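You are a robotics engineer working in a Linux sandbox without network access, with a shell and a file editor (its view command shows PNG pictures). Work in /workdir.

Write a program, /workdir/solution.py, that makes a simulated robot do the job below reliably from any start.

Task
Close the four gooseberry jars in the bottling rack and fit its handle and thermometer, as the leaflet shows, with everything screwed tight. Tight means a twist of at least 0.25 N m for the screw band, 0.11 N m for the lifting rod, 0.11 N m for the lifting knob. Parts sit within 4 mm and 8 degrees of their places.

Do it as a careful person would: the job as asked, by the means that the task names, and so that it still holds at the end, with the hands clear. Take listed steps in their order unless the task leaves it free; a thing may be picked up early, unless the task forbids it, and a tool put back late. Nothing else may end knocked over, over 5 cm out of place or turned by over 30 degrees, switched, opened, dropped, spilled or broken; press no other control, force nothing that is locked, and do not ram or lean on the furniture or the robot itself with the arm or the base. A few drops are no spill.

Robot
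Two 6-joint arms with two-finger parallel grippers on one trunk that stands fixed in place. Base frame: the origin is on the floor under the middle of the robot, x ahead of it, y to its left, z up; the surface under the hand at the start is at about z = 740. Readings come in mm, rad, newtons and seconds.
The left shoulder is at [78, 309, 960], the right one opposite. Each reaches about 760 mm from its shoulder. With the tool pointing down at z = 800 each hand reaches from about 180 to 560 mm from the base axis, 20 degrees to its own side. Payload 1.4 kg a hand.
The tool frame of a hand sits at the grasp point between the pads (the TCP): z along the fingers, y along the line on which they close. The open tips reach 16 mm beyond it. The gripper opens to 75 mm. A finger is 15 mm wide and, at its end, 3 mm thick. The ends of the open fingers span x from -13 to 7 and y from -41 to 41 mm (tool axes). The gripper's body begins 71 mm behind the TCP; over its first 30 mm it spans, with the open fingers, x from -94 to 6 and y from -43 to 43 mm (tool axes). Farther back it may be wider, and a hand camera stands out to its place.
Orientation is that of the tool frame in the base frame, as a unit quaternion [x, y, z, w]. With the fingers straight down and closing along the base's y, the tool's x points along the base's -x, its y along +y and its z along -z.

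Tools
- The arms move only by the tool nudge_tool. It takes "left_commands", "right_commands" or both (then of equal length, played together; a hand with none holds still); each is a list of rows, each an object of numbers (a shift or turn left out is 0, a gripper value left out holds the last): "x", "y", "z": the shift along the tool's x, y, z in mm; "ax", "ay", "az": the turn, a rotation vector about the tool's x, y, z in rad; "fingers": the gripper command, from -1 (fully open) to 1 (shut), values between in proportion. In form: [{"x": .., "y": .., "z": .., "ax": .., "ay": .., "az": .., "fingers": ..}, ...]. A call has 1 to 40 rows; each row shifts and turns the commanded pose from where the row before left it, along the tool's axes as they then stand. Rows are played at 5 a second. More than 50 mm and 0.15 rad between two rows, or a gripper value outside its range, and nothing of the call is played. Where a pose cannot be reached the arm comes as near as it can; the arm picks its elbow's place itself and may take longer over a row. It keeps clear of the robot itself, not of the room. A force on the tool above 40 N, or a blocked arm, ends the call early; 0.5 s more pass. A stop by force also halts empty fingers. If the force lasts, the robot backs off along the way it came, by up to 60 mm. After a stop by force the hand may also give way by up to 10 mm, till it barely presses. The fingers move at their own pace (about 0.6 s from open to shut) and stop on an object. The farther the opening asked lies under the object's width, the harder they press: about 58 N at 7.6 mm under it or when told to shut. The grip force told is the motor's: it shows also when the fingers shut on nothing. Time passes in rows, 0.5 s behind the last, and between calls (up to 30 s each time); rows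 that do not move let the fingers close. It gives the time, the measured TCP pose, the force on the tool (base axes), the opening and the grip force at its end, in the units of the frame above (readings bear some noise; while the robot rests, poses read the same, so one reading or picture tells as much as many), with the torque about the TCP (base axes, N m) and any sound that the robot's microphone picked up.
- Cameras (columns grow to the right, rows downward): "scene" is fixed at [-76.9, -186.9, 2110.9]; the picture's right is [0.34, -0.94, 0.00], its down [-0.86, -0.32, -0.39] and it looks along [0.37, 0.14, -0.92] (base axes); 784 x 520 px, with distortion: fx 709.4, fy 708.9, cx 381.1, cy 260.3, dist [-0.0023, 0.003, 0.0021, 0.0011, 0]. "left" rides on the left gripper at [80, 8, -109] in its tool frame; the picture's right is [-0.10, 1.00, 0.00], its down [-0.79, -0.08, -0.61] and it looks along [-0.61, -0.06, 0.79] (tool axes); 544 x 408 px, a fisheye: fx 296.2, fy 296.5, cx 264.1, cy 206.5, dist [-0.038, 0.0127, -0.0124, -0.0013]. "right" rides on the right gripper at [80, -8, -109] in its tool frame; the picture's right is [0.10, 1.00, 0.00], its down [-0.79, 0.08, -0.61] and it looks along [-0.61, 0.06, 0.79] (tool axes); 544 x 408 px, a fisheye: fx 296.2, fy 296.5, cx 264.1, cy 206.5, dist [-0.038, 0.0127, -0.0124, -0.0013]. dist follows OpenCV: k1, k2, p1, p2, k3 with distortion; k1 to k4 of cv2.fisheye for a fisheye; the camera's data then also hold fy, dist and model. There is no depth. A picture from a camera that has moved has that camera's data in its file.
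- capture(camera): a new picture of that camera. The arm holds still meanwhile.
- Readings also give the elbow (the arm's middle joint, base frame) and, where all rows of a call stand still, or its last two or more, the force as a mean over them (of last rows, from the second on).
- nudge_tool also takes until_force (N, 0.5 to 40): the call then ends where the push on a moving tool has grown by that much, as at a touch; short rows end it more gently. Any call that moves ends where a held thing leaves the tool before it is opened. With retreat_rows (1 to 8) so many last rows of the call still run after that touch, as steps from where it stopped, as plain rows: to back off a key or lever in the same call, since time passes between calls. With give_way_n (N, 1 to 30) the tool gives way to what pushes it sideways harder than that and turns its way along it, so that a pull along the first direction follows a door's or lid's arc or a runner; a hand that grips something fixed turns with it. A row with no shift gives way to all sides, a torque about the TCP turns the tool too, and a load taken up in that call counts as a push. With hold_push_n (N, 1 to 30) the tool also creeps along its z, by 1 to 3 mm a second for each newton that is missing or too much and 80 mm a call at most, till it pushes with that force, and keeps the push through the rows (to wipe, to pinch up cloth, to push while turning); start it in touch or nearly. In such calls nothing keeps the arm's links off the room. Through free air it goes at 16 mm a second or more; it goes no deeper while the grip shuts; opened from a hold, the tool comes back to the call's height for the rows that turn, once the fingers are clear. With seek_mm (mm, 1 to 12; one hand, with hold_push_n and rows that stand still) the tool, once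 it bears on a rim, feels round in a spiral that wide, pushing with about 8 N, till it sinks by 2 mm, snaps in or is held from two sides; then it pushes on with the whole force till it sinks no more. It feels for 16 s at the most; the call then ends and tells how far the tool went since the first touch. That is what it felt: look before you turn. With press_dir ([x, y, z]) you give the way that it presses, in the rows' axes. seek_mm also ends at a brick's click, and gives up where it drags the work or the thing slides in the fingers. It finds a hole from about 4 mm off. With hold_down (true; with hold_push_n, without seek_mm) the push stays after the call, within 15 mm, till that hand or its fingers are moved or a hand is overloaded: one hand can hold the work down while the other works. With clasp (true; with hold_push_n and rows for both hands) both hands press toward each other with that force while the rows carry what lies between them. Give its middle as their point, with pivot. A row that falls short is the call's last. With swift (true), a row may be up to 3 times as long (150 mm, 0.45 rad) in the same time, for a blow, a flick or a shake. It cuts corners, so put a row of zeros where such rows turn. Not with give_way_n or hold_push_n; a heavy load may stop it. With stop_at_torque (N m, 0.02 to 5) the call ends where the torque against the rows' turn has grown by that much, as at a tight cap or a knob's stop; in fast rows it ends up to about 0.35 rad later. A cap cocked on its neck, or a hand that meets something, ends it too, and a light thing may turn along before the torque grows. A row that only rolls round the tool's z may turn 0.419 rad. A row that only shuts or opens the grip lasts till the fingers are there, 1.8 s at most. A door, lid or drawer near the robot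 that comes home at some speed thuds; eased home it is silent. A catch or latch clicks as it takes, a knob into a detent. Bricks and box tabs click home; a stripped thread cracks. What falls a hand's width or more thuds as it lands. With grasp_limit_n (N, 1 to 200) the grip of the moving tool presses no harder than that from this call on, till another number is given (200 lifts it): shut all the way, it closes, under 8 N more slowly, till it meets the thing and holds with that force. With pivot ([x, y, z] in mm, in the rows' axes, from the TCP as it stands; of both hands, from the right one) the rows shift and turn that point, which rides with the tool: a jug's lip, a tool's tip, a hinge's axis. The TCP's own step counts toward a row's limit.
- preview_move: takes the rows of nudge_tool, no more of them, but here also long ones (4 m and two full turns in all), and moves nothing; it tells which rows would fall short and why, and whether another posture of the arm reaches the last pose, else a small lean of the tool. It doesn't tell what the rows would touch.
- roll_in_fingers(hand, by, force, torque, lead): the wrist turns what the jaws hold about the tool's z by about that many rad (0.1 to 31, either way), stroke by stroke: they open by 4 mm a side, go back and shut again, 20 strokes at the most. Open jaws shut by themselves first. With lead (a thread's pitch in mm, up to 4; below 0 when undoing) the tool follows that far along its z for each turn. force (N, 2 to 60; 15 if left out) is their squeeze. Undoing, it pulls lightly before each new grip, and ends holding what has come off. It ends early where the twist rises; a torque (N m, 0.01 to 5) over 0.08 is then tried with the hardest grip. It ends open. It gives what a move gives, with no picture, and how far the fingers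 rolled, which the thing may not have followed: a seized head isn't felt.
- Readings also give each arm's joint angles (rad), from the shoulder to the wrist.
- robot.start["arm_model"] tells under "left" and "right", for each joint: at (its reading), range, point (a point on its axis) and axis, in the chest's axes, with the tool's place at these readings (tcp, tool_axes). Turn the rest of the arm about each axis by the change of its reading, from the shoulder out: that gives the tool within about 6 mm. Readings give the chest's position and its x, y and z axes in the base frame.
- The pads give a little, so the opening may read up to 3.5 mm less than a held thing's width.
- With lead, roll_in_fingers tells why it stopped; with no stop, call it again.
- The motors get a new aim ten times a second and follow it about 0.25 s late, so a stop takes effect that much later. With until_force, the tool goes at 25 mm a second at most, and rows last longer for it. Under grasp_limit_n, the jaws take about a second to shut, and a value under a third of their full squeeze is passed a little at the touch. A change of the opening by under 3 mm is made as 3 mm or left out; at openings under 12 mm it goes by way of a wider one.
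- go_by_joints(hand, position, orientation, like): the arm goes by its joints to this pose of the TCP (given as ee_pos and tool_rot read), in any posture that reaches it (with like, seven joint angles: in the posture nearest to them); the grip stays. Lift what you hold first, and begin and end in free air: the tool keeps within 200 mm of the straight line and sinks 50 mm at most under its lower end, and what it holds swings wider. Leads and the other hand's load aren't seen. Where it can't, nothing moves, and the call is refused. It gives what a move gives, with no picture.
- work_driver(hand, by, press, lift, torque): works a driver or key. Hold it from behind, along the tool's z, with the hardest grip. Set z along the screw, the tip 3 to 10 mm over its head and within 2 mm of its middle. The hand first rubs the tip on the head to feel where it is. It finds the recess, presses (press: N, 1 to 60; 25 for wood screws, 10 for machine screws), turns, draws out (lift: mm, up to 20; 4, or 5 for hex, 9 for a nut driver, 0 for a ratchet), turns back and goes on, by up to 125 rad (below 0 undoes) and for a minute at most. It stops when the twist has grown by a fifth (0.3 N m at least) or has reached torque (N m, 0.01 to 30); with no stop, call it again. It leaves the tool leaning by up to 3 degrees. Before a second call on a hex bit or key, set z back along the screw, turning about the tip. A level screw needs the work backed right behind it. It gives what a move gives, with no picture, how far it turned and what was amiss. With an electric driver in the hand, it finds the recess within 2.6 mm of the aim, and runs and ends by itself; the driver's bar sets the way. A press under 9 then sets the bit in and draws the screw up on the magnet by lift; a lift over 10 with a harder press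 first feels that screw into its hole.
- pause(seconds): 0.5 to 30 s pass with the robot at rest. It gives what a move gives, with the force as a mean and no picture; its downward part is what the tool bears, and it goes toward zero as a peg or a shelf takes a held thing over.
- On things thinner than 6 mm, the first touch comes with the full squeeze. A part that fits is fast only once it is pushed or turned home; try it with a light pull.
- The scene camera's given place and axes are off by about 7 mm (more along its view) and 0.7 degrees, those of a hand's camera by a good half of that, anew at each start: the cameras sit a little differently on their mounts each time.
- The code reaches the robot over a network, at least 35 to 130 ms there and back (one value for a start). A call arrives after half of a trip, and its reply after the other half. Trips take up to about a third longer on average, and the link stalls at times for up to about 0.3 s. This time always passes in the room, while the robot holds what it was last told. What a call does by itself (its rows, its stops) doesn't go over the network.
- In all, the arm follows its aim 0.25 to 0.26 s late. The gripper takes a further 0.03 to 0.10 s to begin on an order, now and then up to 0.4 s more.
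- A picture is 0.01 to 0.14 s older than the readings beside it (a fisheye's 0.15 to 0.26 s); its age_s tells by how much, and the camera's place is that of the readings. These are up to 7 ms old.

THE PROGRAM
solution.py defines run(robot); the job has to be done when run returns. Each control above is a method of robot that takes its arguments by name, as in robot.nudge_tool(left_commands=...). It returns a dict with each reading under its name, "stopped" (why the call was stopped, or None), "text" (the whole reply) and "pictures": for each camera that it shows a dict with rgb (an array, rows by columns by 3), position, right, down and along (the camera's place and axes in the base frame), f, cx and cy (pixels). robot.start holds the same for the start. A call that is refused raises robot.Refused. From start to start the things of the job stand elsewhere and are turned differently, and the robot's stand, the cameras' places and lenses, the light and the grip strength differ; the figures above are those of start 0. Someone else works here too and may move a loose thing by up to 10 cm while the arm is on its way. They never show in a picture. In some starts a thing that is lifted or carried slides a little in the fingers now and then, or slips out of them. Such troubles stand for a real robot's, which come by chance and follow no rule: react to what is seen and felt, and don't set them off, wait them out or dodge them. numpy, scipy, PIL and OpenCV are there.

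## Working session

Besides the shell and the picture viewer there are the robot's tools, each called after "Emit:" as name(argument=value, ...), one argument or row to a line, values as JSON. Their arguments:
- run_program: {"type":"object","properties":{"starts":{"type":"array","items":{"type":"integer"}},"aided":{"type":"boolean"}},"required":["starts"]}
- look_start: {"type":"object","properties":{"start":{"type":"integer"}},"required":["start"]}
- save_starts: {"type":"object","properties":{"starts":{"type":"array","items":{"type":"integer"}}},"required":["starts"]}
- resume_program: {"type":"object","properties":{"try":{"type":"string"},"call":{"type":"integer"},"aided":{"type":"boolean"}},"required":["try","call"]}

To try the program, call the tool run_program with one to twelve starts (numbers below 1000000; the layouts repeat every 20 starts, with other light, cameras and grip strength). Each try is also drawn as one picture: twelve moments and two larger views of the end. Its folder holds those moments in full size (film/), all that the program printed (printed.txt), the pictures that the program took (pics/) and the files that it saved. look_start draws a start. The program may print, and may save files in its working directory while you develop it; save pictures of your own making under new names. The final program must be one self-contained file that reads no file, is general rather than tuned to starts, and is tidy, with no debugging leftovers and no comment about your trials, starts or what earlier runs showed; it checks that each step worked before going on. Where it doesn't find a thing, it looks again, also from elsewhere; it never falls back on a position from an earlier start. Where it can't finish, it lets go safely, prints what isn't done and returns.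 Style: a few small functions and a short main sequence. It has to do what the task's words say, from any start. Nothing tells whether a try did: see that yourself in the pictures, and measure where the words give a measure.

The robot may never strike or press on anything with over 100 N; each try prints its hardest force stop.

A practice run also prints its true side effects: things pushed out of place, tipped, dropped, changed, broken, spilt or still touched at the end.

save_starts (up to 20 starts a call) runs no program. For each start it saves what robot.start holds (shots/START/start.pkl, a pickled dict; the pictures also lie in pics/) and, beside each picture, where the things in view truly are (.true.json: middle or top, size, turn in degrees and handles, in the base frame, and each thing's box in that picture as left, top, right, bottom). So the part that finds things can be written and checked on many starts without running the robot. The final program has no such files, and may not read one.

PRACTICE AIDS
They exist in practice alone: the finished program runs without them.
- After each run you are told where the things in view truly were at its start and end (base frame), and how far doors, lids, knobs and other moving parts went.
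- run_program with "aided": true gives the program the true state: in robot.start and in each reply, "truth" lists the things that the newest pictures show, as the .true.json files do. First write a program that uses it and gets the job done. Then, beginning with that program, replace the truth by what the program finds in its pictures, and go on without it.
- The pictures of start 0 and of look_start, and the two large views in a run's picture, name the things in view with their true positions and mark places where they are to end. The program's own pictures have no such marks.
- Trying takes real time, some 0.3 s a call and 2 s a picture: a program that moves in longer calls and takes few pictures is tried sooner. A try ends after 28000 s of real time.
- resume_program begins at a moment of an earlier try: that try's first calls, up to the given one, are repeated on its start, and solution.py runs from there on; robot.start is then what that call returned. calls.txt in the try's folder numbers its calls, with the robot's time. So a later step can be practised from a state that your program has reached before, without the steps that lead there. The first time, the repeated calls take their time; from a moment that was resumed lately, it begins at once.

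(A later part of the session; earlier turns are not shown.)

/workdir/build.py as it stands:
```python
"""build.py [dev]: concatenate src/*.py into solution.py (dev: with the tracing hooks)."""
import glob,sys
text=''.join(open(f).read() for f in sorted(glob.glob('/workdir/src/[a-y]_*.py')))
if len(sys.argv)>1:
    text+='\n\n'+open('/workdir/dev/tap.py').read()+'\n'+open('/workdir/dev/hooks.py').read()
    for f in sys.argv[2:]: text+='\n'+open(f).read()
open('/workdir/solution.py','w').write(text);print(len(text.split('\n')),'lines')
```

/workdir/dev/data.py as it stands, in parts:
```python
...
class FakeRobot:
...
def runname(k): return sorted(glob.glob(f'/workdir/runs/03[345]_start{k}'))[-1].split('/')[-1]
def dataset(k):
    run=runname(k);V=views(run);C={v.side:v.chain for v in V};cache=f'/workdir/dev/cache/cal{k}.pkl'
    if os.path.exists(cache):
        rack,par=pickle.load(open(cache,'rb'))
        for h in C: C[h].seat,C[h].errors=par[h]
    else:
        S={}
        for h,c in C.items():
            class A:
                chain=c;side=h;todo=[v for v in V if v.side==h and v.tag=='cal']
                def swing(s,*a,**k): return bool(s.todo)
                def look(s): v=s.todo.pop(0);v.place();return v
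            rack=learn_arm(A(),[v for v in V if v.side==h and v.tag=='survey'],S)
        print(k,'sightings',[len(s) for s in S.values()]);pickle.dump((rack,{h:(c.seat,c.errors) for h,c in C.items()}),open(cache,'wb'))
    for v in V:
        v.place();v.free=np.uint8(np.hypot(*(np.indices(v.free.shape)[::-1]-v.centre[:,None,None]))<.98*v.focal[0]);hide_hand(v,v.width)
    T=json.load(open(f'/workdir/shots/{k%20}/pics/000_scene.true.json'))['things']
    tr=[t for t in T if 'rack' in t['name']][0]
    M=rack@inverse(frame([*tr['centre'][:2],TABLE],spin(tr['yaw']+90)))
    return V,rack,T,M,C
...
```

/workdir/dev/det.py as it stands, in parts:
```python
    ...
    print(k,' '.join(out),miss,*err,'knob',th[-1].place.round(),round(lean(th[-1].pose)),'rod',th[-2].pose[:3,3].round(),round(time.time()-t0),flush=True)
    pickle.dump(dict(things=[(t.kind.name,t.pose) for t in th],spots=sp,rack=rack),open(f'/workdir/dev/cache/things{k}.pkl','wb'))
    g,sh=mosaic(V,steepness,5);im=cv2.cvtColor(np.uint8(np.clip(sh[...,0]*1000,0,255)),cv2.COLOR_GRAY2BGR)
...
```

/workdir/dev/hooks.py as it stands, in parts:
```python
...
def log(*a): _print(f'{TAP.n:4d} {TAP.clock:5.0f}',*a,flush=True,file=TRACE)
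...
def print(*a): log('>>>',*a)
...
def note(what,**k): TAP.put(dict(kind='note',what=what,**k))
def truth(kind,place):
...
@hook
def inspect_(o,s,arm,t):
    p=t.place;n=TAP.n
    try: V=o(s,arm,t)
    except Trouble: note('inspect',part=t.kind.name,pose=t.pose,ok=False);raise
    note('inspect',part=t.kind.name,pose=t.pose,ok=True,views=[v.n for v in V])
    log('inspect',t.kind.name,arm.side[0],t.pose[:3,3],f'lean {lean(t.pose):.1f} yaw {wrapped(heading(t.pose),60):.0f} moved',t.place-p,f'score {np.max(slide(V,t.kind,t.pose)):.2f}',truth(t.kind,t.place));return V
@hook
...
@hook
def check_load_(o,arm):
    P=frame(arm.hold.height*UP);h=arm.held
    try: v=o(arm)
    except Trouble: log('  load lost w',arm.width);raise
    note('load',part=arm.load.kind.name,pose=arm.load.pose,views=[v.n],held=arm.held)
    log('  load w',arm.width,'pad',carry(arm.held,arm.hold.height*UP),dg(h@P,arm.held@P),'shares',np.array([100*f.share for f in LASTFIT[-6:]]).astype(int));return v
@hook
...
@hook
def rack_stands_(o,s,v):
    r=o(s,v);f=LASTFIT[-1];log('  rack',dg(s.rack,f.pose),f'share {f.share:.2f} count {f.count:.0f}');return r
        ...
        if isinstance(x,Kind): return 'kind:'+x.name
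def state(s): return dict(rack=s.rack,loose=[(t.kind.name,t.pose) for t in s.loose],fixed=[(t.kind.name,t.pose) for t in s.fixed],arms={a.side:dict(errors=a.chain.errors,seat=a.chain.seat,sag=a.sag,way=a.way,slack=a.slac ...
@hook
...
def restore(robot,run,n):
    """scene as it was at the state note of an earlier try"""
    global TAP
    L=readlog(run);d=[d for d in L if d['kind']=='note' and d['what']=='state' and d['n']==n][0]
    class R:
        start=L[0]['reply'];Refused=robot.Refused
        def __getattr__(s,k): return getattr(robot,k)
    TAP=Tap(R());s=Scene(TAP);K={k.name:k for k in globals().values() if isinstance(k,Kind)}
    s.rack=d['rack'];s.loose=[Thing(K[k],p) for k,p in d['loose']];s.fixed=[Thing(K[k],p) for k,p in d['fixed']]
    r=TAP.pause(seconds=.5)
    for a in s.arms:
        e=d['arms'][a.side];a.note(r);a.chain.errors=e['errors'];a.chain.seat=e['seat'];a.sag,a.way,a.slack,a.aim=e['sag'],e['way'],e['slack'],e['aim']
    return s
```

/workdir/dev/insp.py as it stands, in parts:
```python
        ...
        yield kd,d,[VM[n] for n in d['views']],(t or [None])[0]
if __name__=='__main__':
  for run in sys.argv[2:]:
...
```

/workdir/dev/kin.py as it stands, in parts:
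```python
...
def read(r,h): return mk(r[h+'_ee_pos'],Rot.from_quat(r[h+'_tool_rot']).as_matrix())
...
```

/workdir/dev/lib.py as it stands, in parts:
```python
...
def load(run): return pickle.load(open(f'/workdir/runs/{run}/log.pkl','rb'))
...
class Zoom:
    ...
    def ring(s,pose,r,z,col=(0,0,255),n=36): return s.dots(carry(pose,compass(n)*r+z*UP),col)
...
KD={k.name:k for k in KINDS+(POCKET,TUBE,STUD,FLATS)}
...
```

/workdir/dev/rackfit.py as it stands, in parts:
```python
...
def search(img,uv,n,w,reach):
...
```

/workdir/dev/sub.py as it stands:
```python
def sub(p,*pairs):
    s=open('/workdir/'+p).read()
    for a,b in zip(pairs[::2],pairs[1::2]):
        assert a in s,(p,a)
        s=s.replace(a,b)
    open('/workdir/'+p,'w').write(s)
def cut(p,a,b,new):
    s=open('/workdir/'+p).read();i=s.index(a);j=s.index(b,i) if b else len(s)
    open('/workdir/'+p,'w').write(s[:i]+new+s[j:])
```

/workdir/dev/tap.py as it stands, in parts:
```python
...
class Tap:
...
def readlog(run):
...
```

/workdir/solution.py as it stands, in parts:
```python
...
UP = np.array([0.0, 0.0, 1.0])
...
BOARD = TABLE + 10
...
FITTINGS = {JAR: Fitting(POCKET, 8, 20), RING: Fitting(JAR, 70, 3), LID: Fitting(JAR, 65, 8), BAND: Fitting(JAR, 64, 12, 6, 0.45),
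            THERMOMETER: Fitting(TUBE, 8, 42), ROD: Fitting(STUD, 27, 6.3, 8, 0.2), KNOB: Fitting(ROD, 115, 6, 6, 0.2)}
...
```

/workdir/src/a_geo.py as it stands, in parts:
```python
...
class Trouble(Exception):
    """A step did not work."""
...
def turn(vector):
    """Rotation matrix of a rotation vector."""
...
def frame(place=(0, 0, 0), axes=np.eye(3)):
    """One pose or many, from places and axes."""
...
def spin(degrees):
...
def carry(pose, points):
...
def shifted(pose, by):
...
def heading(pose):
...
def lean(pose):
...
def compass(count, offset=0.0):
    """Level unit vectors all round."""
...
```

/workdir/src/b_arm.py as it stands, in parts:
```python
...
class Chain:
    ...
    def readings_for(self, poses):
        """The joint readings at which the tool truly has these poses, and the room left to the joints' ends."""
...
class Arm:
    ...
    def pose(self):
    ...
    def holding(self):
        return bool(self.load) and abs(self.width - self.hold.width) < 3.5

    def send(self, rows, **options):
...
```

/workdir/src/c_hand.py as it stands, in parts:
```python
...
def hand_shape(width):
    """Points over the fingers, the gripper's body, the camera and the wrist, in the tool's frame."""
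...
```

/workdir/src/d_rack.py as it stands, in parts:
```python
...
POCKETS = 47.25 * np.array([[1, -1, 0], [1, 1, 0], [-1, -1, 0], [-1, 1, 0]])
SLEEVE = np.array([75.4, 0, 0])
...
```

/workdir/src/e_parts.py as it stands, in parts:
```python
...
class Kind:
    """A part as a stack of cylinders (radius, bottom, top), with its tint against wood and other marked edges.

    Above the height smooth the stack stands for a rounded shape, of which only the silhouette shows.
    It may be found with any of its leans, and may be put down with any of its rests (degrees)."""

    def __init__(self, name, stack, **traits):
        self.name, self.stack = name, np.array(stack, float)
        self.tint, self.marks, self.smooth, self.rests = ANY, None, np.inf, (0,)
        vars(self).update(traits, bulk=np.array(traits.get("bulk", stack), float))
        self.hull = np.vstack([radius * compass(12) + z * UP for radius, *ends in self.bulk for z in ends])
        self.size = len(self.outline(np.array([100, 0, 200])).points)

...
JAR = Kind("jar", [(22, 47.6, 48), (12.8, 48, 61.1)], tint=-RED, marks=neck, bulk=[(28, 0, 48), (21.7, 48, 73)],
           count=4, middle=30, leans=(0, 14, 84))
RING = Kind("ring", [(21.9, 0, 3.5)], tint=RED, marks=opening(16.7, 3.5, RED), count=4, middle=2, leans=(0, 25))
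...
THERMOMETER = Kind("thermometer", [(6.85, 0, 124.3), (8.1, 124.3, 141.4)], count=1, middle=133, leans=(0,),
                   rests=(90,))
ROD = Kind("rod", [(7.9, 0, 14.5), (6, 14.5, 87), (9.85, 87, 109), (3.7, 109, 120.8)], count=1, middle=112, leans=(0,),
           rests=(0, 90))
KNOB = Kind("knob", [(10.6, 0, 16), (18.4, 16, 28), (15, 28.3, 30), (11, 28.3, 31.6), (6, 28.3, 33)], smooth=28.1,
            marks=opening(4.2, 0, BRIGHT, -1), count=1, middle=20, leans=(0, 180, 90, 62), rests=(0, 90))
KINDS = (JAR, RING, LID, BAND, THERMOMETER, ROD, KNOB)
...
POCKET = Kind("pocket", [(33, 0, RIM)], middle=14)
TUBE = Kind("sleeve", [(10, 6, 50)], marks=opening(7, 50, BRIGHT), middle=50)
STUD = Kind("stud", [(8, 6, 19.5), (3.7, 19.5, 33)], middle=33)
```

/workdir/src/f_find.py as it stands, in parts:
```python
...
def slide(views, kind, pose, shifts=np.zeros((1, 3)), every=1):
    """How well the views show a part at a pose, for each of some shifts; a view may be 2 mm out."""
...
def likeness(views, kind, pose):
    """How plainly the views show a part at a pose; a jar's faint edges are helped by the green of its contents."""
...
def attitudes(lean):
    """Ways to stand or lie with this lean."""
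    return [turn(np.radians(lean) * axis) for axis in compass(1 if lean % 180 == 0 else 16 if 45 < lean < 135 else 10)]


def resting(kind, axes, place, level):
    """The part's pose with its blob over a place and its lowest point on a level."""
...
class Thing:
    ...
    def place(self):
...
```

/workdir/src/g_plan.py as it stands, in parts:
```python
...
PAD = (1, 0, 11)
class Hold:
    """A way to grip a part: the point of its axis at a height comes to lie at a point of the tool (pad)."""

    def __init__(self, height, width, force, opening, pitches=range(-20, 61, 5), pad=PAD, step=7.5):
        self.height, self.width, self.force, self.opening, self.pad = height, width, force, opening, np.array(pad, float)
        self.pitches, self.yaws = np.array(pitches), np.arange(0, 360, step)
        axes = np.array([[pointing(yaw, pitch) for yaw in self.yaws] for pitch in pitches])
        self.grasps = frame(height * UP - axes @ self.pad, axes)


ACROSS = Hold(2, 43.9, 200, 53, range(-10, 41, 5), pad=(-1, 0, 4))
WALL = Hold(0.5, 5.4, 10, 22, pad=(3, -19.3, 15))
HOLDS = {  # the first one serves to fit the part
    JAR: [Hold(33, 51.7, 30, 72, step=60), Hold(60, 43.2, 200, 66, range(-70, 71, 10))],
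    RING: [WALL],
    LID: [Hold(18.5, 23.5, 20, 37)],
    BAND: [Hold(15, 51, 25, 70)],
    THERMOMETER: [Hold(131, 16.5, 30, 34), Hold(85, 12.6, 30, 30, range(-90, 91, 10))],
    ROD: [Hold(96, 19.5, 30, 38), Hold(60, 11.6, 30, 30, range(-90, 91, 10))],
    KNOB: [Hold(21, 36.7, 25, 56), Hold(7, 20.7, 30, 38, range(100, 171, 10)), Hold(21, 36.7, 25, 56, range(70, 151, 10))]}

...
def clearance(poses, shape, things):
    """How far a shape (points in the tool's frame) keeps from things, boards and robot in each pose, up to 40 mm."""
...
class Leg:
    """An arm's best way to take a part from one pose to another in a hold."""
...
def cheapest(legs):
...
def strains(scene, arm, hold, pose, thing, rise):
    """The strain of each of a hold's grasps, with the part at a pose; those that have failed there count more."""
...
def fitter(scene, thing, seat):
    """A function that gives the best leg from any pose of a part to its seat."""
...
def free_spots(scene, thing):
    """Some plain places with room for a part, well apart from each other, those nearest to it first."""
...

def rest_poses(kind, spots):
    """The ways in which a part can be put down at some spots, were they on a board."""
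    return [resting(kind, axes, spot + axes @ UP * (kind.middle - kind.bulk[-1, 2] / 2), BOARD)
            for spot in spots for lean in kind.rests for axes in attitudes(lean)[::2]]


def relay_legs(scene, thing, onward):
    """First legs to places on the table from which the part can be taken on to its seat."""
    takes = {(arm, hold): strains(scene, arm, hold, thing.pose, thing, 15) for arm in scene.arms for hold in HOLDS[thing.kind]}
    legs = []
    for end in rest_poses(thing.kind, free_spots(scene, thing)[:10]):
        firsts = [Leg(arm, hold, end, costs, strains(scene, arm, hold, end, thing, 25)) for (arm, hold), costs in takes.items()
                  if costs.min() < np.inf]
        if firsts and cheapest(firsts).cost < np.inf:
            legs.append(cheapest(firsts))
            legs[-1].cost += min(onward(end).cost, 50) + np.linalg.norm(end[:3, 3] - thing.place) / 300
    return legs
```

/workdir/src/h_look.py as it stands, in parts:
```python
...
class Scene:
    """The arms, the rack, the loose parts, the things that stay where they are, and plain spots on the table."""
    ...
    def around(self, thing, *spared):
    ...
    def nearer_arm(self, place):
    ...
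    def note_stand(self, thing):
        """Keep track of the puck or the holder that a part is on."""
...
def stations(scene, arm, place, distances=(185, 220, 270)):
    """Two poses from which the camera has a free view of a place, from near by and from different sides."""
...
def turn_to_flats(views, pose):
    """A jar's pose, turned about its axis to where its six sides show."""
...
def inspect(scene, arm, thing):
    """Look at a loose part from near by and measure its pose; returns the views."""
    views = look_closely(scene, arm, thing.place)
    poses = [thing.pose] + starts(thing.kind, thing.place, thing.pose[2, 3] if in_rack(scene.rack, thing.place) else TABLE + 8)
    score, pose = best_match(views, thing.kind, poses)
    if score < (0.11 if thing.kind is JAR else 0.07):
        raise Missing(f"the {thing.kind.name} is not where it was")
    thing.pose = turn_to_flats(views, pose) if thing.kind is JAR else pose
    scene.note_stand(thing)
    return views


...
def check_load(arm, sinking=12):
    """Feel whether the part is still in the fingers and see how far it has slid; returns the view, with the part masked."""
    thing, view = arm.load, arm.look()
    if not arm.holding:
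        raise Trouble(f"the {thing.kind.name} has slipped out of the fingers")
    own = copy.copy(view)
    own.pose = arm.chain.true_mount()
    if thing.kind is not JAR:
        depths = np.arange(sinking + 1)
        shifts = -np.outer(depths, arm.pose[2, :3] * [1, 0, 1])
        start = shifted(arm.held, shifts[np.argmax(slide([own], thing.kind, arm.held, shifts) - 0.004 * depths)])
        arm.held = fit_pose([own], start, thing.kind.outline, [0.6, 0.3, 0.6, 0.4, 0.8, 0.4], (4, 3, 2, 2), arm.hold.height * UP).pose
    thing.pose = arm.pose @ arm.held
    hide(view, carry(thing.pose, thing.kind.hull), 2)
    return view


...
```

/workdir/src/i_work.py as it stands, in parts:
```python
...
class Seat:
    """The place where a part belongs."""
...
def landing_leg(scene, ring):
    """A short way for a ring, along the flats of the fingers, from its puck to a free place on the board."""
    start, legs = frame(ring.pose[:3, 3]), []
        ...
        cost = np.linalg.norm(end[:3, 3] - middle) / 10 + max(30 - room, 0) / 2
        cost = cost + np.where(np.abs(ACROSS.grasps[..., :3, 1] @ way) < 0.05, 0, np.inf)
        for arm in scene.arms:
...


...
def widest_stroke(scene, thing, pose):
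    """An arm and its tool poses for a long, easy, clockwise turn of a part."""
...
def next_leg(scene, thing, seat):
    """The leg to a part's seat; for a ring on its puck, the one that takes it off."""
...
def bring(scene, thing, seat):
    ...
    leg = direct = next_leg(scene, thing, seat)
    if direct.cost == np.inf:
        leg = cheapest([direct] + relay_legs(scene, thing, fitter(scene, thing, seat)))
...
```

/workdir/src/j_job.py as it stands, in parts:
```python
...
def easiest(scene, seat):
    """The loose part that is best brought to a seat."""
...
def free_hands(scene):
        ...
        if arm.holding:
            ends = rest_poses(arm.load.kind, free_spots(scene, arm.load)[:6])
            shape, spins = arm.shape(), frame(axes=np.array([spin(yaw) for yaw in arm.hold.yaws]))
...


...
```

```bash
cd /workdir && cat > dev/plan.py <<'EOF'
from data import *
def scene_of(k):
    L=readlog(runname(k));s=Scene(FakeRobot(L[0]['reply']));rack,par=pickle.load(open(f'/workdir/dev/cache/cal{k}.pkl','rb'))
    for a in s.arms: a.chain.seat,a.chain.errors=par[a.side]
    D=pickle.load(open(f'/workdir/dev/cache/things{k}.pkl','rb'));s.rack=rack;s.spots=D['spots']
    s.fixed=[Thing(kind,s.rack@frame(place)) for kind,place in [(POCKET,p) for p in POCKETS]+[(TUBE,SLEEVE),(STUD,0*UP)]]
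    for n,p in D['things']: t=Thing(KD[n],p);s.loose.append(t);s.note_stand(t)
    return s
def desc(leg,thing):
    return f"{leg.arm.side[0]}{180-lean(leg.grasp):.0f}" + (f"!{leg.cost:.0f}" if leg.cost>9 else '')
if __name__=='__main__':
  for k in map(int,sys.argv[1:]):
    s=scene_of(k);out=[];t0=time.time()
    for kind in KINDS:
        out.append(kind.name[:3].upper())
        for base in [t for t in s.fixed if t.kind is FITTINGS[kind].base]:
            seat=Seat(kind,base);th=easiest(s,seat);d=''
            for i in range(4):
                leg=direct=next_leg(s,th,seat)
                try: stations(s,leg.arm if leg.cost<np.inf else s.nearer_arm(th.place),th.place)
                except Trouble: d+='NOLOOK'
                if direct.cost==np.inf: leg=cheapest([direct]+relay_legs(s,th,fitter(s,th,seat)))
                if leg.cost==np.inf: d+='NONE';break
                if leg.hold is ACROSS: th.pose=frame([*leg.end[:2,3],BOARD]);d+=f'{180-lean(leg.grasp):.0f}h';continue
                d+=desc(leg,th)
                if leg is direct: break
                d+=f'[{HOLDS[kind].index(leg.hold)}>{leg.end[0,3]:.0f},{leg.end[1,3]:.0f},{lean(leg.end):.0f}]';th.pose=leg.end
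            th.pose=shifted(seat.pose,-seat.fitting.thread*UP)
            if seat.fitting.twist:
                try: a,P=widest_stroke(s,th,th.pose);d+=f'/{a.side[0]}{180-lean(P[0]):.0f}x{len(P)}'
                except Trouble: d+='NOTURN'
            s.loose.remove(th);s.fixed.append(th);out.append(d)
    print(k,*out,round(time.time()-t0),flush=True)
EOF
(dev/py plan.py 0 1 2 3 4 5 6 7 8 9 > /tmp/o1 2>&1 &  dev/py plan.py 10 11 12 13 14 15 16 18 19 > /tmp/o2 2>&1; wait); cat /tmp/o1 /tmp/o2
```

```text
0 JAR r5 r15 r0 r20 RIN 10hr10 10hr15 5hr5 10hl10 LID r10 l25 l20 l10 BAN r10/r5x25 r15/r20x17 r5/r5x25 r5/r0x24 THE l40 ROD l25/r15x20 KNO l25/r20x18 35
1 JAR r5 r15 r0 r25 RIN 20hr15 10hr15 5hl15 10hl5 LID l30 l20 l15 l10 BAN r10/r15x21 r15/r25x17 r5/r5x25 r10/l5x25 THE l35 ROD l20/r20x19 KNO l20/r25x17 33
2 JAR r20 r10 r25 NONE RIN 5hr5 0hr10 35hr15 r35[0>560,-380,0]r5 LID r15 r30 l40 l25 BAN r10/r5x24 r15/r20x19 r0/r5x25 r30/r0x25 THE r60 ROD r30/r10x22 KNO r10/r15x18 34
3 JAR r5 r10 r0 r0 RIN 5hr10 5hr15 5hr15 25hl15 LID r20 l30 r30 l25 BAN r10/r10x21 r15/r20x18 r0/r5x25 r5/r0x24 THE l50 ROD l30/r10x20 KNO l35/r20x18 30
4 JAR r10 l15 r5 r30 RIN 10hl5 0hl0 5hl0 5hl10 LID l5 l0 l0 l0 BAN r15/l5x25 r25/l5x25 r5/r0x25 r15/l5x25 THE l15 ROD l0/l0x25 KNO l5/l0x25 36
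5 JAR r5 r10 r0 r30 RIN 5hr5 5hr10 20hr10 25hl15 LID r20 l30 l35 r35 BAN r10/r5x25 r15/r15x19 r0/r5x25 r15/r0x25 THE l50 ROD l35/r5x25 KNO l35/r15x18 33
6 JAR l10 l20 r20 r35 RIN 5hl10 5hl10 0hl10 5hl5 LID l15 l10 l5 l5 BAN l20/l15x18 l10/l10x21 r20/l0x25 r35/l5x25 THE l25 ROD l10/l10x21 KNO NONE/l20x19 33
7 JAR l25 l15 r30 r50 RIN 30hl25 5hl15 0hl10 5hl10 LID l25 l15 l25 l35 BAN l25/l35x16 r45/l20x18 r15/l15x22 r25/l0x24 THE l30 ROD l15/l20x18 KNO l20/l25x16 28
8 JAR r0 r10 r0 r15 RIN 10hr5 10hr10 0hr15 5hl5 LID r20 l20 l20 l35 BAN r5/r0x25 r10/r15x20 r0/r5x25 r0/r5x24 THE l40 ROD l25/r0x25 KNO l25/r15x20 38
9 JAR r10 r25 r30 r40 RIN l10 l10 5hl5 5hl10 LID l15 l10 l15 l35 BAN r15/r15x18 r30/l10x21 r5/l0x25 r20/l5x24 THE l20 ROD l10/l10x21 KNO l10/l20x18 23
10 JAR r0 r15 r25 r30 RIN 20hr20 20hl10 0hl10 10hl0 LID l25 l15 l10 l25 BAN r5/r0x24 r15/r20x20 r0/r5x24 r5/l0x25 THE l30 ROD l15/r5x24 KNO l110[1>348,268,90]l55/r15x20 47
11 JAR r20 r25 r0 r45 RIN 25hr25 5hl30 10hr30 25hl15 LID r30 l30 l30 l15 BAN r20/r25x17 r25/r35x15 r5/r0x24 r30/r10x21 THE l45 ROD l30/r25x18 KNO l140[1>388,248,90]l60/r25x15 36
12 JAR r0 r5 r5 r25 RIN 0hr15 5hr5 20hr5 0hl5 LID r30 l20 l20 l10 BAN r5/r0x25 r10/r5x24 r0/r5x25 r5/r5x24 THE l35 ROD l20/r0x24 KNO NONE/r10x21 42
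13 JAR r5 r15 r0 r20 RIN 20hr20 10hl15 15hl15 0hl5 LID l30 l20 l20 l5 BAN r10/r5x24 r15/r20x18 r0/r5x24 r5/r0x25 THE l35 ROD l20/r5x24 KNO l25/r15x18 33
14 JAR r15 r20 r0 r5 RIN 5hr10 5hr15 25hr10 r30[0>400,-240,0]r5 LID r15 r30 r55 l35 BAN r15/r20x19 r20/r25x17 r0/r5x24 r25/r0x24 THE r60 ROD r30/r15x20 KNO r15/r20x17 32
15 JAR r25 l25 r10 r50 RIN 5hl25 0hl20 5hl10 20hl10 LID l25 l20 l30 l30 BAN r25/l35x15 r40/l25x16 r15/l5x25 r30/l0x25 THE l35 ROD l15/l25x18 KNO l140!11[1>388,412,90]l60/l25x15 39
16 JAR r5 r10 r0 r35 RIN 5hr10 0hr10 15hr10 35hl30 LID r15 r30 r35 l30 BAN r10/r10x21 r15/r15x19 r25/r5x25 r40/r5x24 THE r60 ROD r30/r5x25 KNO r10/r15x18 30
18 JAR r10 r20 r25 r35 RIN 25hr20 20hl15 10hl15 15hl5 LID l30 l20 l15 l30 BAN r15/r20x19 r25/l20x16 r5/r0x25 r10/l0x25 THE l35 ROD l20/r20x18 KNO l20/r25x16 33
19 JAR l15 r45 r5 r20 RIN 5hl15 5hl10 10hl10 5hl5 LID l20 l10 l5 l0 BAN r25/l25x19 r35/l10x22 r10/l0x25 r25/l5x25 THE l25 ROD l10/l10x20 KNO l15/l20x18 29
```

```bash
cd /workdir && cat > /tmp/a.py <<'EOF'
from plan import *
def why(s,arm,hold,pose,th,rise):
    P=pose@hold.grasps;ang,room=arm.chain.readings_for(P);r2=arm.chain.readings_for(shifted(P,rise*UP))[1]+.02
    ok=(np.minimum(room,r2)>.03);ok2=ok&(P[...,0,3]>208)&(1.3-arm.outward*ang[...,0]>.03)
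    cl=np.full(room.shape,-99.);cl[ok2]=clearance(P[ok2],hand_shape(hold.opening),s.around(Thing(th.kind,pose),th))
    return arm.side[0]+' '+' '.join(f"{p}:{ok[i].sum()}/{ok2[i].sum()}/{cl[i].max():.0f}" for i,p in enumerate(hold.pitches) if ok[i].any())
for k in (2,14):
    s=scene_of(k);th=max([t for t in s.loose if t.kind is RING],key=lambda t:t.place[0]);s.loose=[t for t in s.loose if t.kind is not JAR and (t.kind is not RING or t is th)]
    print(k,th.place,s.rack[:2,3],[(t.kind.name[:3],*t.place[:2].round()) for t in s.things if np.linalg.norm((t.place-th.place)[:2])<130])
    for a in s.arms: print('  ',why(s,a,ACROSS,frame(th.pose[:3,3]),th,25))
    for a in s.arms:
        c=strains(s,a,ACROSS,frame(th.pose[:3,3]),th,25);print('  yaws',a.side,{int(p):ACROSS.yaws[c[i]<99].tolist() for i,p in enumerate(ACROSS.pitches) if c[i].min()<99})
for k in (6,12):
    s=scene_of(k);th=[t for t in s.loose if t.kind is KNOB][0];s.loose=[th];print(k,th.place,lean(th.pose),[(t.kind.name[:3],*t.place[:2].round()) for t in s.things if np.linalg.norm((t.place-th.place)[:2])<200])
    for h in HOLDS[KNOB][1:]: print('  ',why(s,s.arms[0],h,th.pose,th,15))
    print('  spots',np.round(free_spots(s,th))[:10,:2].tolist())
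s=scene_of(2);th=max([t for t in s.loose if t.kind is JAR],key=lambda t:lean(t.pose));print(th.pose.round(2),s.rack[:2,3],heading(s.rack))
for h in HOLDS[JAR]: print('  ',why(s,s.arms[1],h,th.pose,th,15))
EOF
dev/py /tmp/a.py | sed 's/np.float64//g'
```

```text
2 [608.6  -11.5  763.57] [ 492.62 -177.55] [('rin', (609.0), (-11.0)), ('lid', (534.0), (64.0)), ('puc', (535.0), (-12.0)), ('puc', (609.0), (-11.0))]
   l 35:9/9/16 40:12/12/15
   r 35:9/9/16 40:12/12/16
  yaws left {35: [0.0, 300.0, 307.5, 315.0, 322.5, 330.0, 337.5, 345.0, 352.5], 40: [0.0, 7.5, 292.5, 300.0, 307.5, 315.0, 322.5, 330.0, 337.5, 345.0, 352.5]}
  yaws right {35: [0.0, 7.5, 15.0, 22.5, 30.0, 37.5, 45.0, 52.5, 60.0], 40: [0.0, 7.5, 15.0, 22.5, 30.0, 37.5, 45.0, 52.5, 60.0, 67.5, 345.0, 352.5]}
14 [610.14 -17.72 763.42] [ 535.07 -173.03] [('rin', (610.0), (-18.0)), ('lid', (536.0), (58.0)), ('poc', (580.0), (-124.0)), ('puc', (535.0), (-17.0)), ('puc', (610.0), (-18.0))]
   l 40:7/7/14
   r 30:7/7/16 35:11/11/16 40:13/13/14
  yaws left {40: [307.5, 315.0, 322.5, 330.0, 337.5, 345.0, 352.5]}
  yaws right {30: [7.5, 15.0, 22.5, 30.0, 37.5, 45.0, 52.5], 35: [0.0, 7.5, 15.0, 22.5, 30.0, 37.5, 45.0, 52.5, 60.0, 67.5, 352.5], 40: [0.0, 7.5, 15.0, 22.5, 30.0, 37.5, 45.0, 52.5, 60.0, 67.5, 75.0, 345.0, 352.5]}
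6 [585.53 596.84 752.45] 178.63912195464854 [('kno', (586.0), (597.0)), ('hol', (558.0), (488.0))]
   l 120:1/1/-34 130:2/2/-16 140:2/2/-1
   l 120:1/1/-49 130:2/2/-30 140:2/2/-15
  spots [[480.0, 460.0], [360.0, 460.0], [340.0, 180.0], [300.0, 120.0], [340.0, 60.0], [440.0, -40.0], [360.0, -40.0], [500.0, -220.0], [300.0, -220.0], [440.0, -260.0]]
12 [282.06 391.66 751.12] 178.93550055968575 [('kno', (282.0), (392.0))]
   l 100:18/18/-68 110:23/23/-53 120:30/30/-36 130:39/39/-18 140:39/39/2 150:39/39/19 160:37/37/24 170:35/35/25
   l 90:8/8/-97 100:18/18/-82 110:23/23/-67 120:31/31/-50 130:39/39/-32 140:39/39/-12 150:39/39/5
  spots [[340.0, 400.0], [280.0, 460.0], [300.0, 280.0], [380.0, 460.0], [420.0, 400.0], [340.0, 220.0], [460.0, 460.0], [420.0, 260.0], [480.0, 360.0], [520.0, 420.0]]
[[   1.      0.05    0.07  589.69]
 [  -0.07    0.05    1.   -293.38]
 [   0.04   -1.      0.05  764.42]
 [   0.      0.      0.      1.  ]] [ 492.62 -177.55] -8.419347789034818
   r 35:1/1/-45 40:1/1/-46 45:2/2/-30 50:2/2/-22 55:2/2/-15 60:2/2/-14
   r -70:10/10/-6 -60:11/11/-6 -50:2/2/-28 -40:1/1/-48 40:7/7/-38 50:9/9/-19 60:11/11/-7 70:10/10/-7
```

```bash
cd /workdir && cat > /tmp/e.py <<'EOF'
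from sub import *
sub('src/e_parts.py','np.inf, (0,)','np.inf, {0: 0}','rests=(90,)','rests={90: 90}','           rests=(0, 90))','           rests={0: 0, 90: 90})','leans=(0, 180, 90, 62), rests=(0, 90))','leans=(0, 180, 90, 62), rests={0: 0, 90: 90, 105: 90})',
 'leans=(0, 14, 84))','leans=(0, 14, 84), rests={0: 0, 90: 90})',
 'It may be found with any of its leans, and may be put down with any of its rests (degrees)."""','It may be found with any of its leans (degrees); rests tells at which leans it may be let go, and how it then settles."""')
sub('src/f_find.py','''    return [turn(np.radians(lean) * axis) for axis in compass(1 if lean % 180 == 0 else 16 if 45 < lean < 135 else 10)]''',
'''    count = 1 if lean % 180 == 0 else 16 if 45 < lean < 135 else 10
    return [spin(360 * i / count) @ turn([np.radians(lean), 0, 0]) for i in range(count)]''')
sub('src/h_look.py','turn_to_flats(views, pose) if thing.kind is JAR else pose','turn_to_flats(views, pose) if thing.kind is JAR and lean(pose) < 45 else pose',
'''    if not arm.holding:
        raise Trouble(f"the {thing.kind.name} has slipped out of the fingers")
    own''','''    arm.check_grip()
    own''')
sub('src/b_arm.py','''        return bool(self.load) and abs(self.width - self.hold.width) < 3.5
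''','''        return bool(self.load) and self.width > 2.5

    def check_grip(self):
        if abs(self.width - self.hold.width) > 3:
            raise Trouble(f"the {self.load.kind.name} has slipped")
''')
sub('src/i_work.py','''    if not arm.holding:
        raise Trouble(f"the {thing.kind.name} has slipped out of the fingers")
''','    arm.check_grip()\n','''        if not arm.holding:
            raise Trouble(f"the {arm.load.kind.name} has slipped out of the fingers")
''','        arm.check_grip()\n','if direct.cost == np.inf:','if direct.cost == np.inf and direct.hold is not ACROSS:')
sub('src/g_plan.py','pad=PAD, step=7.5):','pad=PAD, yaws=np.arange(0, 360, 7.5)):','np.array(pitches), np.arange(0, 360, step)','np.array(pitches), np.array(yaws)',
 'JAR: [Hold(33, 51.7, 30, 72, step=60), Hold(60, 43.2, 200, 66, range(-70, 71, 10))],',
 'JAR: [Hold(33, 51.7, 30, 72, yaws=range(0, 360, 60)), Hold(60, 43.2, 200, 57, range(-70, 71, 10)),\n          Hold(18, 59.5, 200, 72, range(-130, 131, 10), yaws=range(30, 360, 60))],',
 'Hold(7, 20.7, 30, 38, range(100, 171, 10)), Hold(21, 36.7, 25, 56, range(70, 151, 10))]}','Hold(7, 20.7, 30, 38, range(100, 261, 5))]}')
cut('src/g_plan.py','def rest_poses',None,'''def rest_poses(kind, spots):
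    """Pairs of poses for a part at some spots, were they on a board: as it is let go, and as it settles."""
    return [[resting(kind, axes, spot + axes @ UP * (kind.middle - kind.bulk[-1, 2] / 2), BOARD) for axes in pair]
            for spot in spots for leans in kind.rests.items() for pair in list(zip(*map(attitudes, leans)))[::2]]


def relay_legs(scene, thing, onward):
    """First legs to places on the table; those cost less from which the part can be taken on to its seat."""
    takes = {(arm, hold): strains(scene, arm, hold, thing.pose, thing, 15) for arm in scene.arms for hold in HOLDS[thing.kind]}
    legs = []
    for end, settled in rest_poses(thing.kind, free_spots(scene, thing)[:10]):
        firsts = [Leg(arm, hold, end, costs, strains(scene, arm, hold, end, thing, 25)) for (arm, hold), costs in takes.items()
                  if costs.min() < np.inf]
        if firsts and cheapest(firsts).cost < np.inf:
            legs.append(cheapest(firsts))
            legs[-1].cost += min(onward(settled).cost, 50) + np.linalg.norm(end[:3, 3] - thing.place) / 300
    return legs
''')
sub('src/j_job.py','ends = rest_poses(arm.load.kind, free_spots(scene, arm.load)[:6])','ends = [end for end, _ in rest_poses(arm.load.kind, free_spots(scene, arm.load)[:6])]')
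sub('dev/plan.py',"if direct.cost==np.inf: leg","if direct.cost==np.inf and direct.hold is not ACROSS: leg","th.pose=leg.end\n","th.pose=leg.end if lean(leg.end)<100 else resting(kind,leg.end[:3,:3]@turn([-np.radians(15),0,0]),carry(leg.end,kind.middle*UP),BOARD)\n")
EOF
dev/py /tmp/e.py; cat > /tmp/a.py <<'EOF'
from plan import *
for k in (2,14):
    s=scene_of(k);th=max([t for t in s.loose if t.kind is RING],key=lambda t:t.place[0]);s.loose=[t for t in s.loose if t.kind is not JAR and (t.kind is not RING or t is th)]
    s.fixed+=[Thing(JAR,t.pose@frame(8*UP)) for t in s.fixed if t.kind is POCKET]
    print(k,[(t.kind.name[:3],*t.place[:2].round().astype(int).tolist()) for t in s.things if np.linalg.norm((t.place-th.place)[:2])<230 and t.kind is not POCKET])
    for a in s.arms:
        c=strains(s,a,ACROSS,frame(th.pose[:3,3]),th,25);print('  yaws',a.side,{int(p):ACROSS.yaws[c[i]<99].tolist() for i,p in enumerate(ACROSS.pitches) if c[i].min()<99})
        for way in range(15,360,30):
            c2=c+strains(s,a,ACROSS,frame(th.pose[:3,3]+52*compass(1,way)[0]+3*UP),th,25)
            if c2.min()<99: print('     way',way,ACROSS.yaws[c2.min(0)<99].tolist())
EOF
dev/py /tmp/a.py > /tmp/o1 2>&1 & dev/py plan.py 2 6 10 11 12 15 > /tmp/o2 2>&1; wait; cat /tmp/o1; sed 's/LID.*THE/THE/' /tmp/o2
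```

```text
2 [('rin', 609, -11), ('lid', 459, 63), ('lid', 534, 64), ('lid', 511, 148), ('the', 608, 138), ('rod', 458, 137), ('sle', 567, -189), ('stu', 493, -178), ('puc', 535, -12), ('puc', 460, -12), ('puc', 385, -12), ('puc', 609, -11), ('hol', 608, 138), ('jar', 546, -138), ('jar', 453, -124)]
  yaws left {35: [0.0, 300.0, 307.5, 315.0, 322.5, 330.0, 337.5, 345.0, 352.5], 40: [0.0, 7.5, 292.5, 300.0, 307.5, 315.0, 322.5, 330.0, 337.5, 345.0, 352.5]}
     way 15 [330.0, 337.5]
     way 45 [0.0, 7.5, 330.0, 337.5, 345.0, 352.5]
     way 75 [0.0, 7.5, 292.5, 300.0, 307.5, 315.0, 322.5, 330.0, 337.5, 345.0]
     way 105 [0.0, 7.5, 300.0, 307.5, 315.0, 322.5, 330.0, 337.5, 345.0, 352.5]
     way 135 [0.0, 7.5, 292.5, 300.0, 330.0, 337.5, 345.0, 352.5]
     way 165 [0.0, 7.5]
     way 195 [0.0, 300.0, 307.5, 315.0, 322.5, 330.0, 337.5, 345.0, 352.5]
     way 225 [0.0, 7.5, 292.5, 300.0, 315.0, 322.5, 330.0, 337.5, 345.0, 352.5]
     way 255 [292.5, 300.0, 307.5, 315.0, 322.5, 330.0, 345.0, 352.5]
     way 285 [322.5, 330.0]
  yaws right {35: [0.0, 7.5, 15.0, 22.5, 30.0, 37.5], 40: [0.0, 7.5, 15.0, 22.5, 30.0, 37.5, 345.0, 352.5]}
     way 75 [22.5, 30.0, 37.5]
     way 105 [7.5, 15.0, 30.0, 37.5]
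     way 135 [0.0, 7.5, 15.0, 22.5, 30.0, 345.0, 352.5]
     way 165 [0.0, 7.5, 15.0, 22.5, 30.0]
     way 195 [0.0, 345.0, 352.5]
     way 225 [0.0, 7.5, 345.0, 352.5]
     way 255 [345.0, 352.5]
     way 285 [0.0, 15.0, 345.0, 352.5]
     way 315 [0.0, 7.5, 15.0, 352.5]
14 [('rin', 610, -18), ('lid', 536, 58), ('lid', 462, 59), ('the', 612, 131), ('rod', 461, 133), ('sle', 610, -169), ('stu', 535, -173), ('puc', 460, -17), ('puc', 385, -15), ('puc', 535, -17), ('puc', 610, -18), ('hol', 612, 131), ('jar', 585, -218), ('jar', 580, -124), ('jar', 486, -128)]
  yaws left {40: [307.5, 315.0, 322.5, 330.0, 337.5, 345.0, 352.5]}
     way 75 [315.0, 337.5, 345.0]
     way 105 [307.5, 315.0, 322.5, 330.0, 337.5, 345.0]
     way 135 [330.0, 337.5, 345.0, 352.5]
     way 165 [352.5]
     way 195 [315.0, 322.5, 330.0, 337.5, 345.0, 352.5]
     way 225 [315.0, 322.5, 345.0, 352.5]
  yaws right {30: [7.5, 15.0, 22.5], 35: [0.0, 7.5, 15.0, 22.5, 352.5], 40: [0.0, 7.5, 15.0, 345.0, 352.5]}
     way 75 [7.5, 15.0]
     way 105 [7.5, 15.0]
     way 135 [0.0, 7.5, 15.0, 22.5, 345.0, 352.5]
     way 165 [0.0, 7.5, 15.0, 22.5, 352.5]
     way 195 [0.0, 345.0, 352.5]
     way 225 [0.0, 345.0, 352.5]
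     way 315 [0.0, 7.5, 22.5, 345.0, 352.5]
     way 345 [7.5, 15.0]
2 JAR r20 r10 r25 r90!52[2>516,-380,90]r40[1>480,-380,0]r0 RIN 5hr5 0hr10 35hr15 NONE THE r60 ROD r30/r10x22 KNO r10/r15x18 36
6 JAR l10 l20 r20 r35 RIN 5hl10 5hl10 0hl10 5hl5 THE l25 ROD l10/l10x21 KNO l135[1>371,449,105]l55/l20x19 48
10 JAR r0 r15 r25 r30 RIN 20hr20 20hl10 0hl10 10hl0 THE l30 ROD l15/r5x24 KNO l110[1>349,269,105]l55/r15x20 58
11 JAR r20 r25 r0 r45 RIN 25hr25 5hl30 10hr30 25hl15 THE l45 ROD l30/r25x18 KNO l140[1>440,376,105]l55/r25x15 48
12 JAR r0 r5 r5 r25 RIN 0hr15 5hr5 20hr5 0hl5 THE l35 ROD l20/r0x24 KNO l145[1>329,389,105]l60/r10x21 58
15 JAR r25 l25 r10 r50 RIN 5hl25 0hl20 5hl10 20hl10 THE l35 ROD l15/l25x18 KNO l130[1>520,436,105]l55/l25x15 46
```

```bash
cd /workdir && cat > /tmp/e.py <<'EOF'
from sub import *
sub('src/g_plan.py','ACROSS = Hold(2, 43.9, 200, 53, range(-10, 41, 5), pad=(-1, 0, 4))','ACROSS = Hold(2, 43.9, 200, 53, range(-10, 46, 5), (-1, 0, 4), range(15, 360, 30))')
sub('src/i_work.py','cost = cost + np.where(np.abs(ACROSS.grasps[..., :3, 1] @ way) < 0.05, 0, np.inf)','cost = cost + 10 * np.abs(ACROSS.grasps[..., :3, 1] @ way)',
'A short way for a ring, along the flats of the fingers, from its puck to a free place on the board.','A short way for a ring from its puck to a free place on the board, best along the flats of the fingers.')
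sub('dev/hooks.py',
"""def check_load_(o,arm):
    P=frame(arm.hold.height*UP);h=arm.held
    try: v=o(arm)""","""def check_load_(o,arm,*a):
    P=frame(arm.hold.height*UP);h=arm.held
    try: v=o(arm,*a)""",
"""'shares',np.array([100*f.share for f in LASTFIT[-6:]]).astype(int));return v""","""f'share {LASTFIT[-1].share:.2f}');return v""",
"def rack_stands_(","def rack_moved_(",
"""f'score {np.max(slide(V,t.kind,t.pose)):.2f}'""","""f'score {likeness(V,t.kind,t.pose):.2f}'""",
"""except Trouble: note('inspect',part=t.kind.name,pose=t.pose,ok=False);raise""","""except Trouble: note('inspect',part=t.kind.name,pose=t.pose,ok=False,views=LASTMATCH[0]);log('inspect FAIL',t.kind.name,p,LASTMATCH[1:],truth(t.kind,p));raise""",
"""@hook
def inspect_""","""LASTMATCH=[]
@hook
def best_match_(o,V,*a):
    r=o(V,*a);LASTMATCH[:]=[[v.n for v in V],round(float(r[0]),2),r[1][:3,3],round(lean(r[1]))];return r
@hook
def take_stock_(o,s,V):
    n=len(s.loose);o(s,V)
    if n: log('STOCK',' '.join(f'{t.kind.name[:3]}({t.place[0]:.0f},{t.place[1]:.0f},{lean(t.pose):.0f})' for t in s.loose[n:]))
@hook
def hop_(o,s,ring,leg,V):
    p=ring.place;o(s,ring,leg,V);log('  hop',(ring.place-p)[:2])
@hook
def put_down_(o,s,arm,end):
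    t=arm.load;o(s,arm,end);log('  PUT DOWN',t.kind.name,t.place,f'lean {lean(t.pose):.0f}')
@hook
def inspect_""",
"def state(s): return dict(rack=s.rack,","def state(s): return dict(rack=s.rack,spots=s.spots,",
"s.rack=d['rack'];","s.rack=d['rack'];s.spots=d['spots'];")
EOF
dev/py /tmp/e.py; dev/py plan.py 2 14 | sed 's/LID.*THE/THE/'; python build.py dev
cat > dev/rep.py <<'EOF'
"""rep.py NNN : short digest of each trace"""
import sys,glob,re
for d in sorted(glob.glob(f'/workdir/runs/{sys.argv[1]}_start*'),key=lambda d:int(d.split('start')[1])):
    L=open(d+'/trace.txt').read().split('\n');print('##',d.split('_')[-1],L[-2][:40] if len(L)>1 else '');k=''
    for l in L:
        m=re.search(r'== (\w+)',l)
        if m: k=m.group(1)
        if re.search(r'>>>|FAIL|STOCK|RACK|PUT DOWN|sound',l) or ('!' in l and not (k=='ring' and 'left the' in l)): print('  ',k[:4],re.sub(r'\s+',' ',l)[:190])
EOF
```

```text
2 JAR r20 r10 r25 r90!52[2>516,-380,90]r40[1>480,-380,0]r0 RIN 5hr5 0hr10 20hr15 35hl25 THE r60 ROD r30/r10x22 KNO r10/r15x18 31
14 JAR r15 r20 r0 r5 RIN 15hr10 5hr15 25hr10 40hl35 THE r60 ROD r30/r15x20 KNO r15/r20x17 20
1940 lines
```

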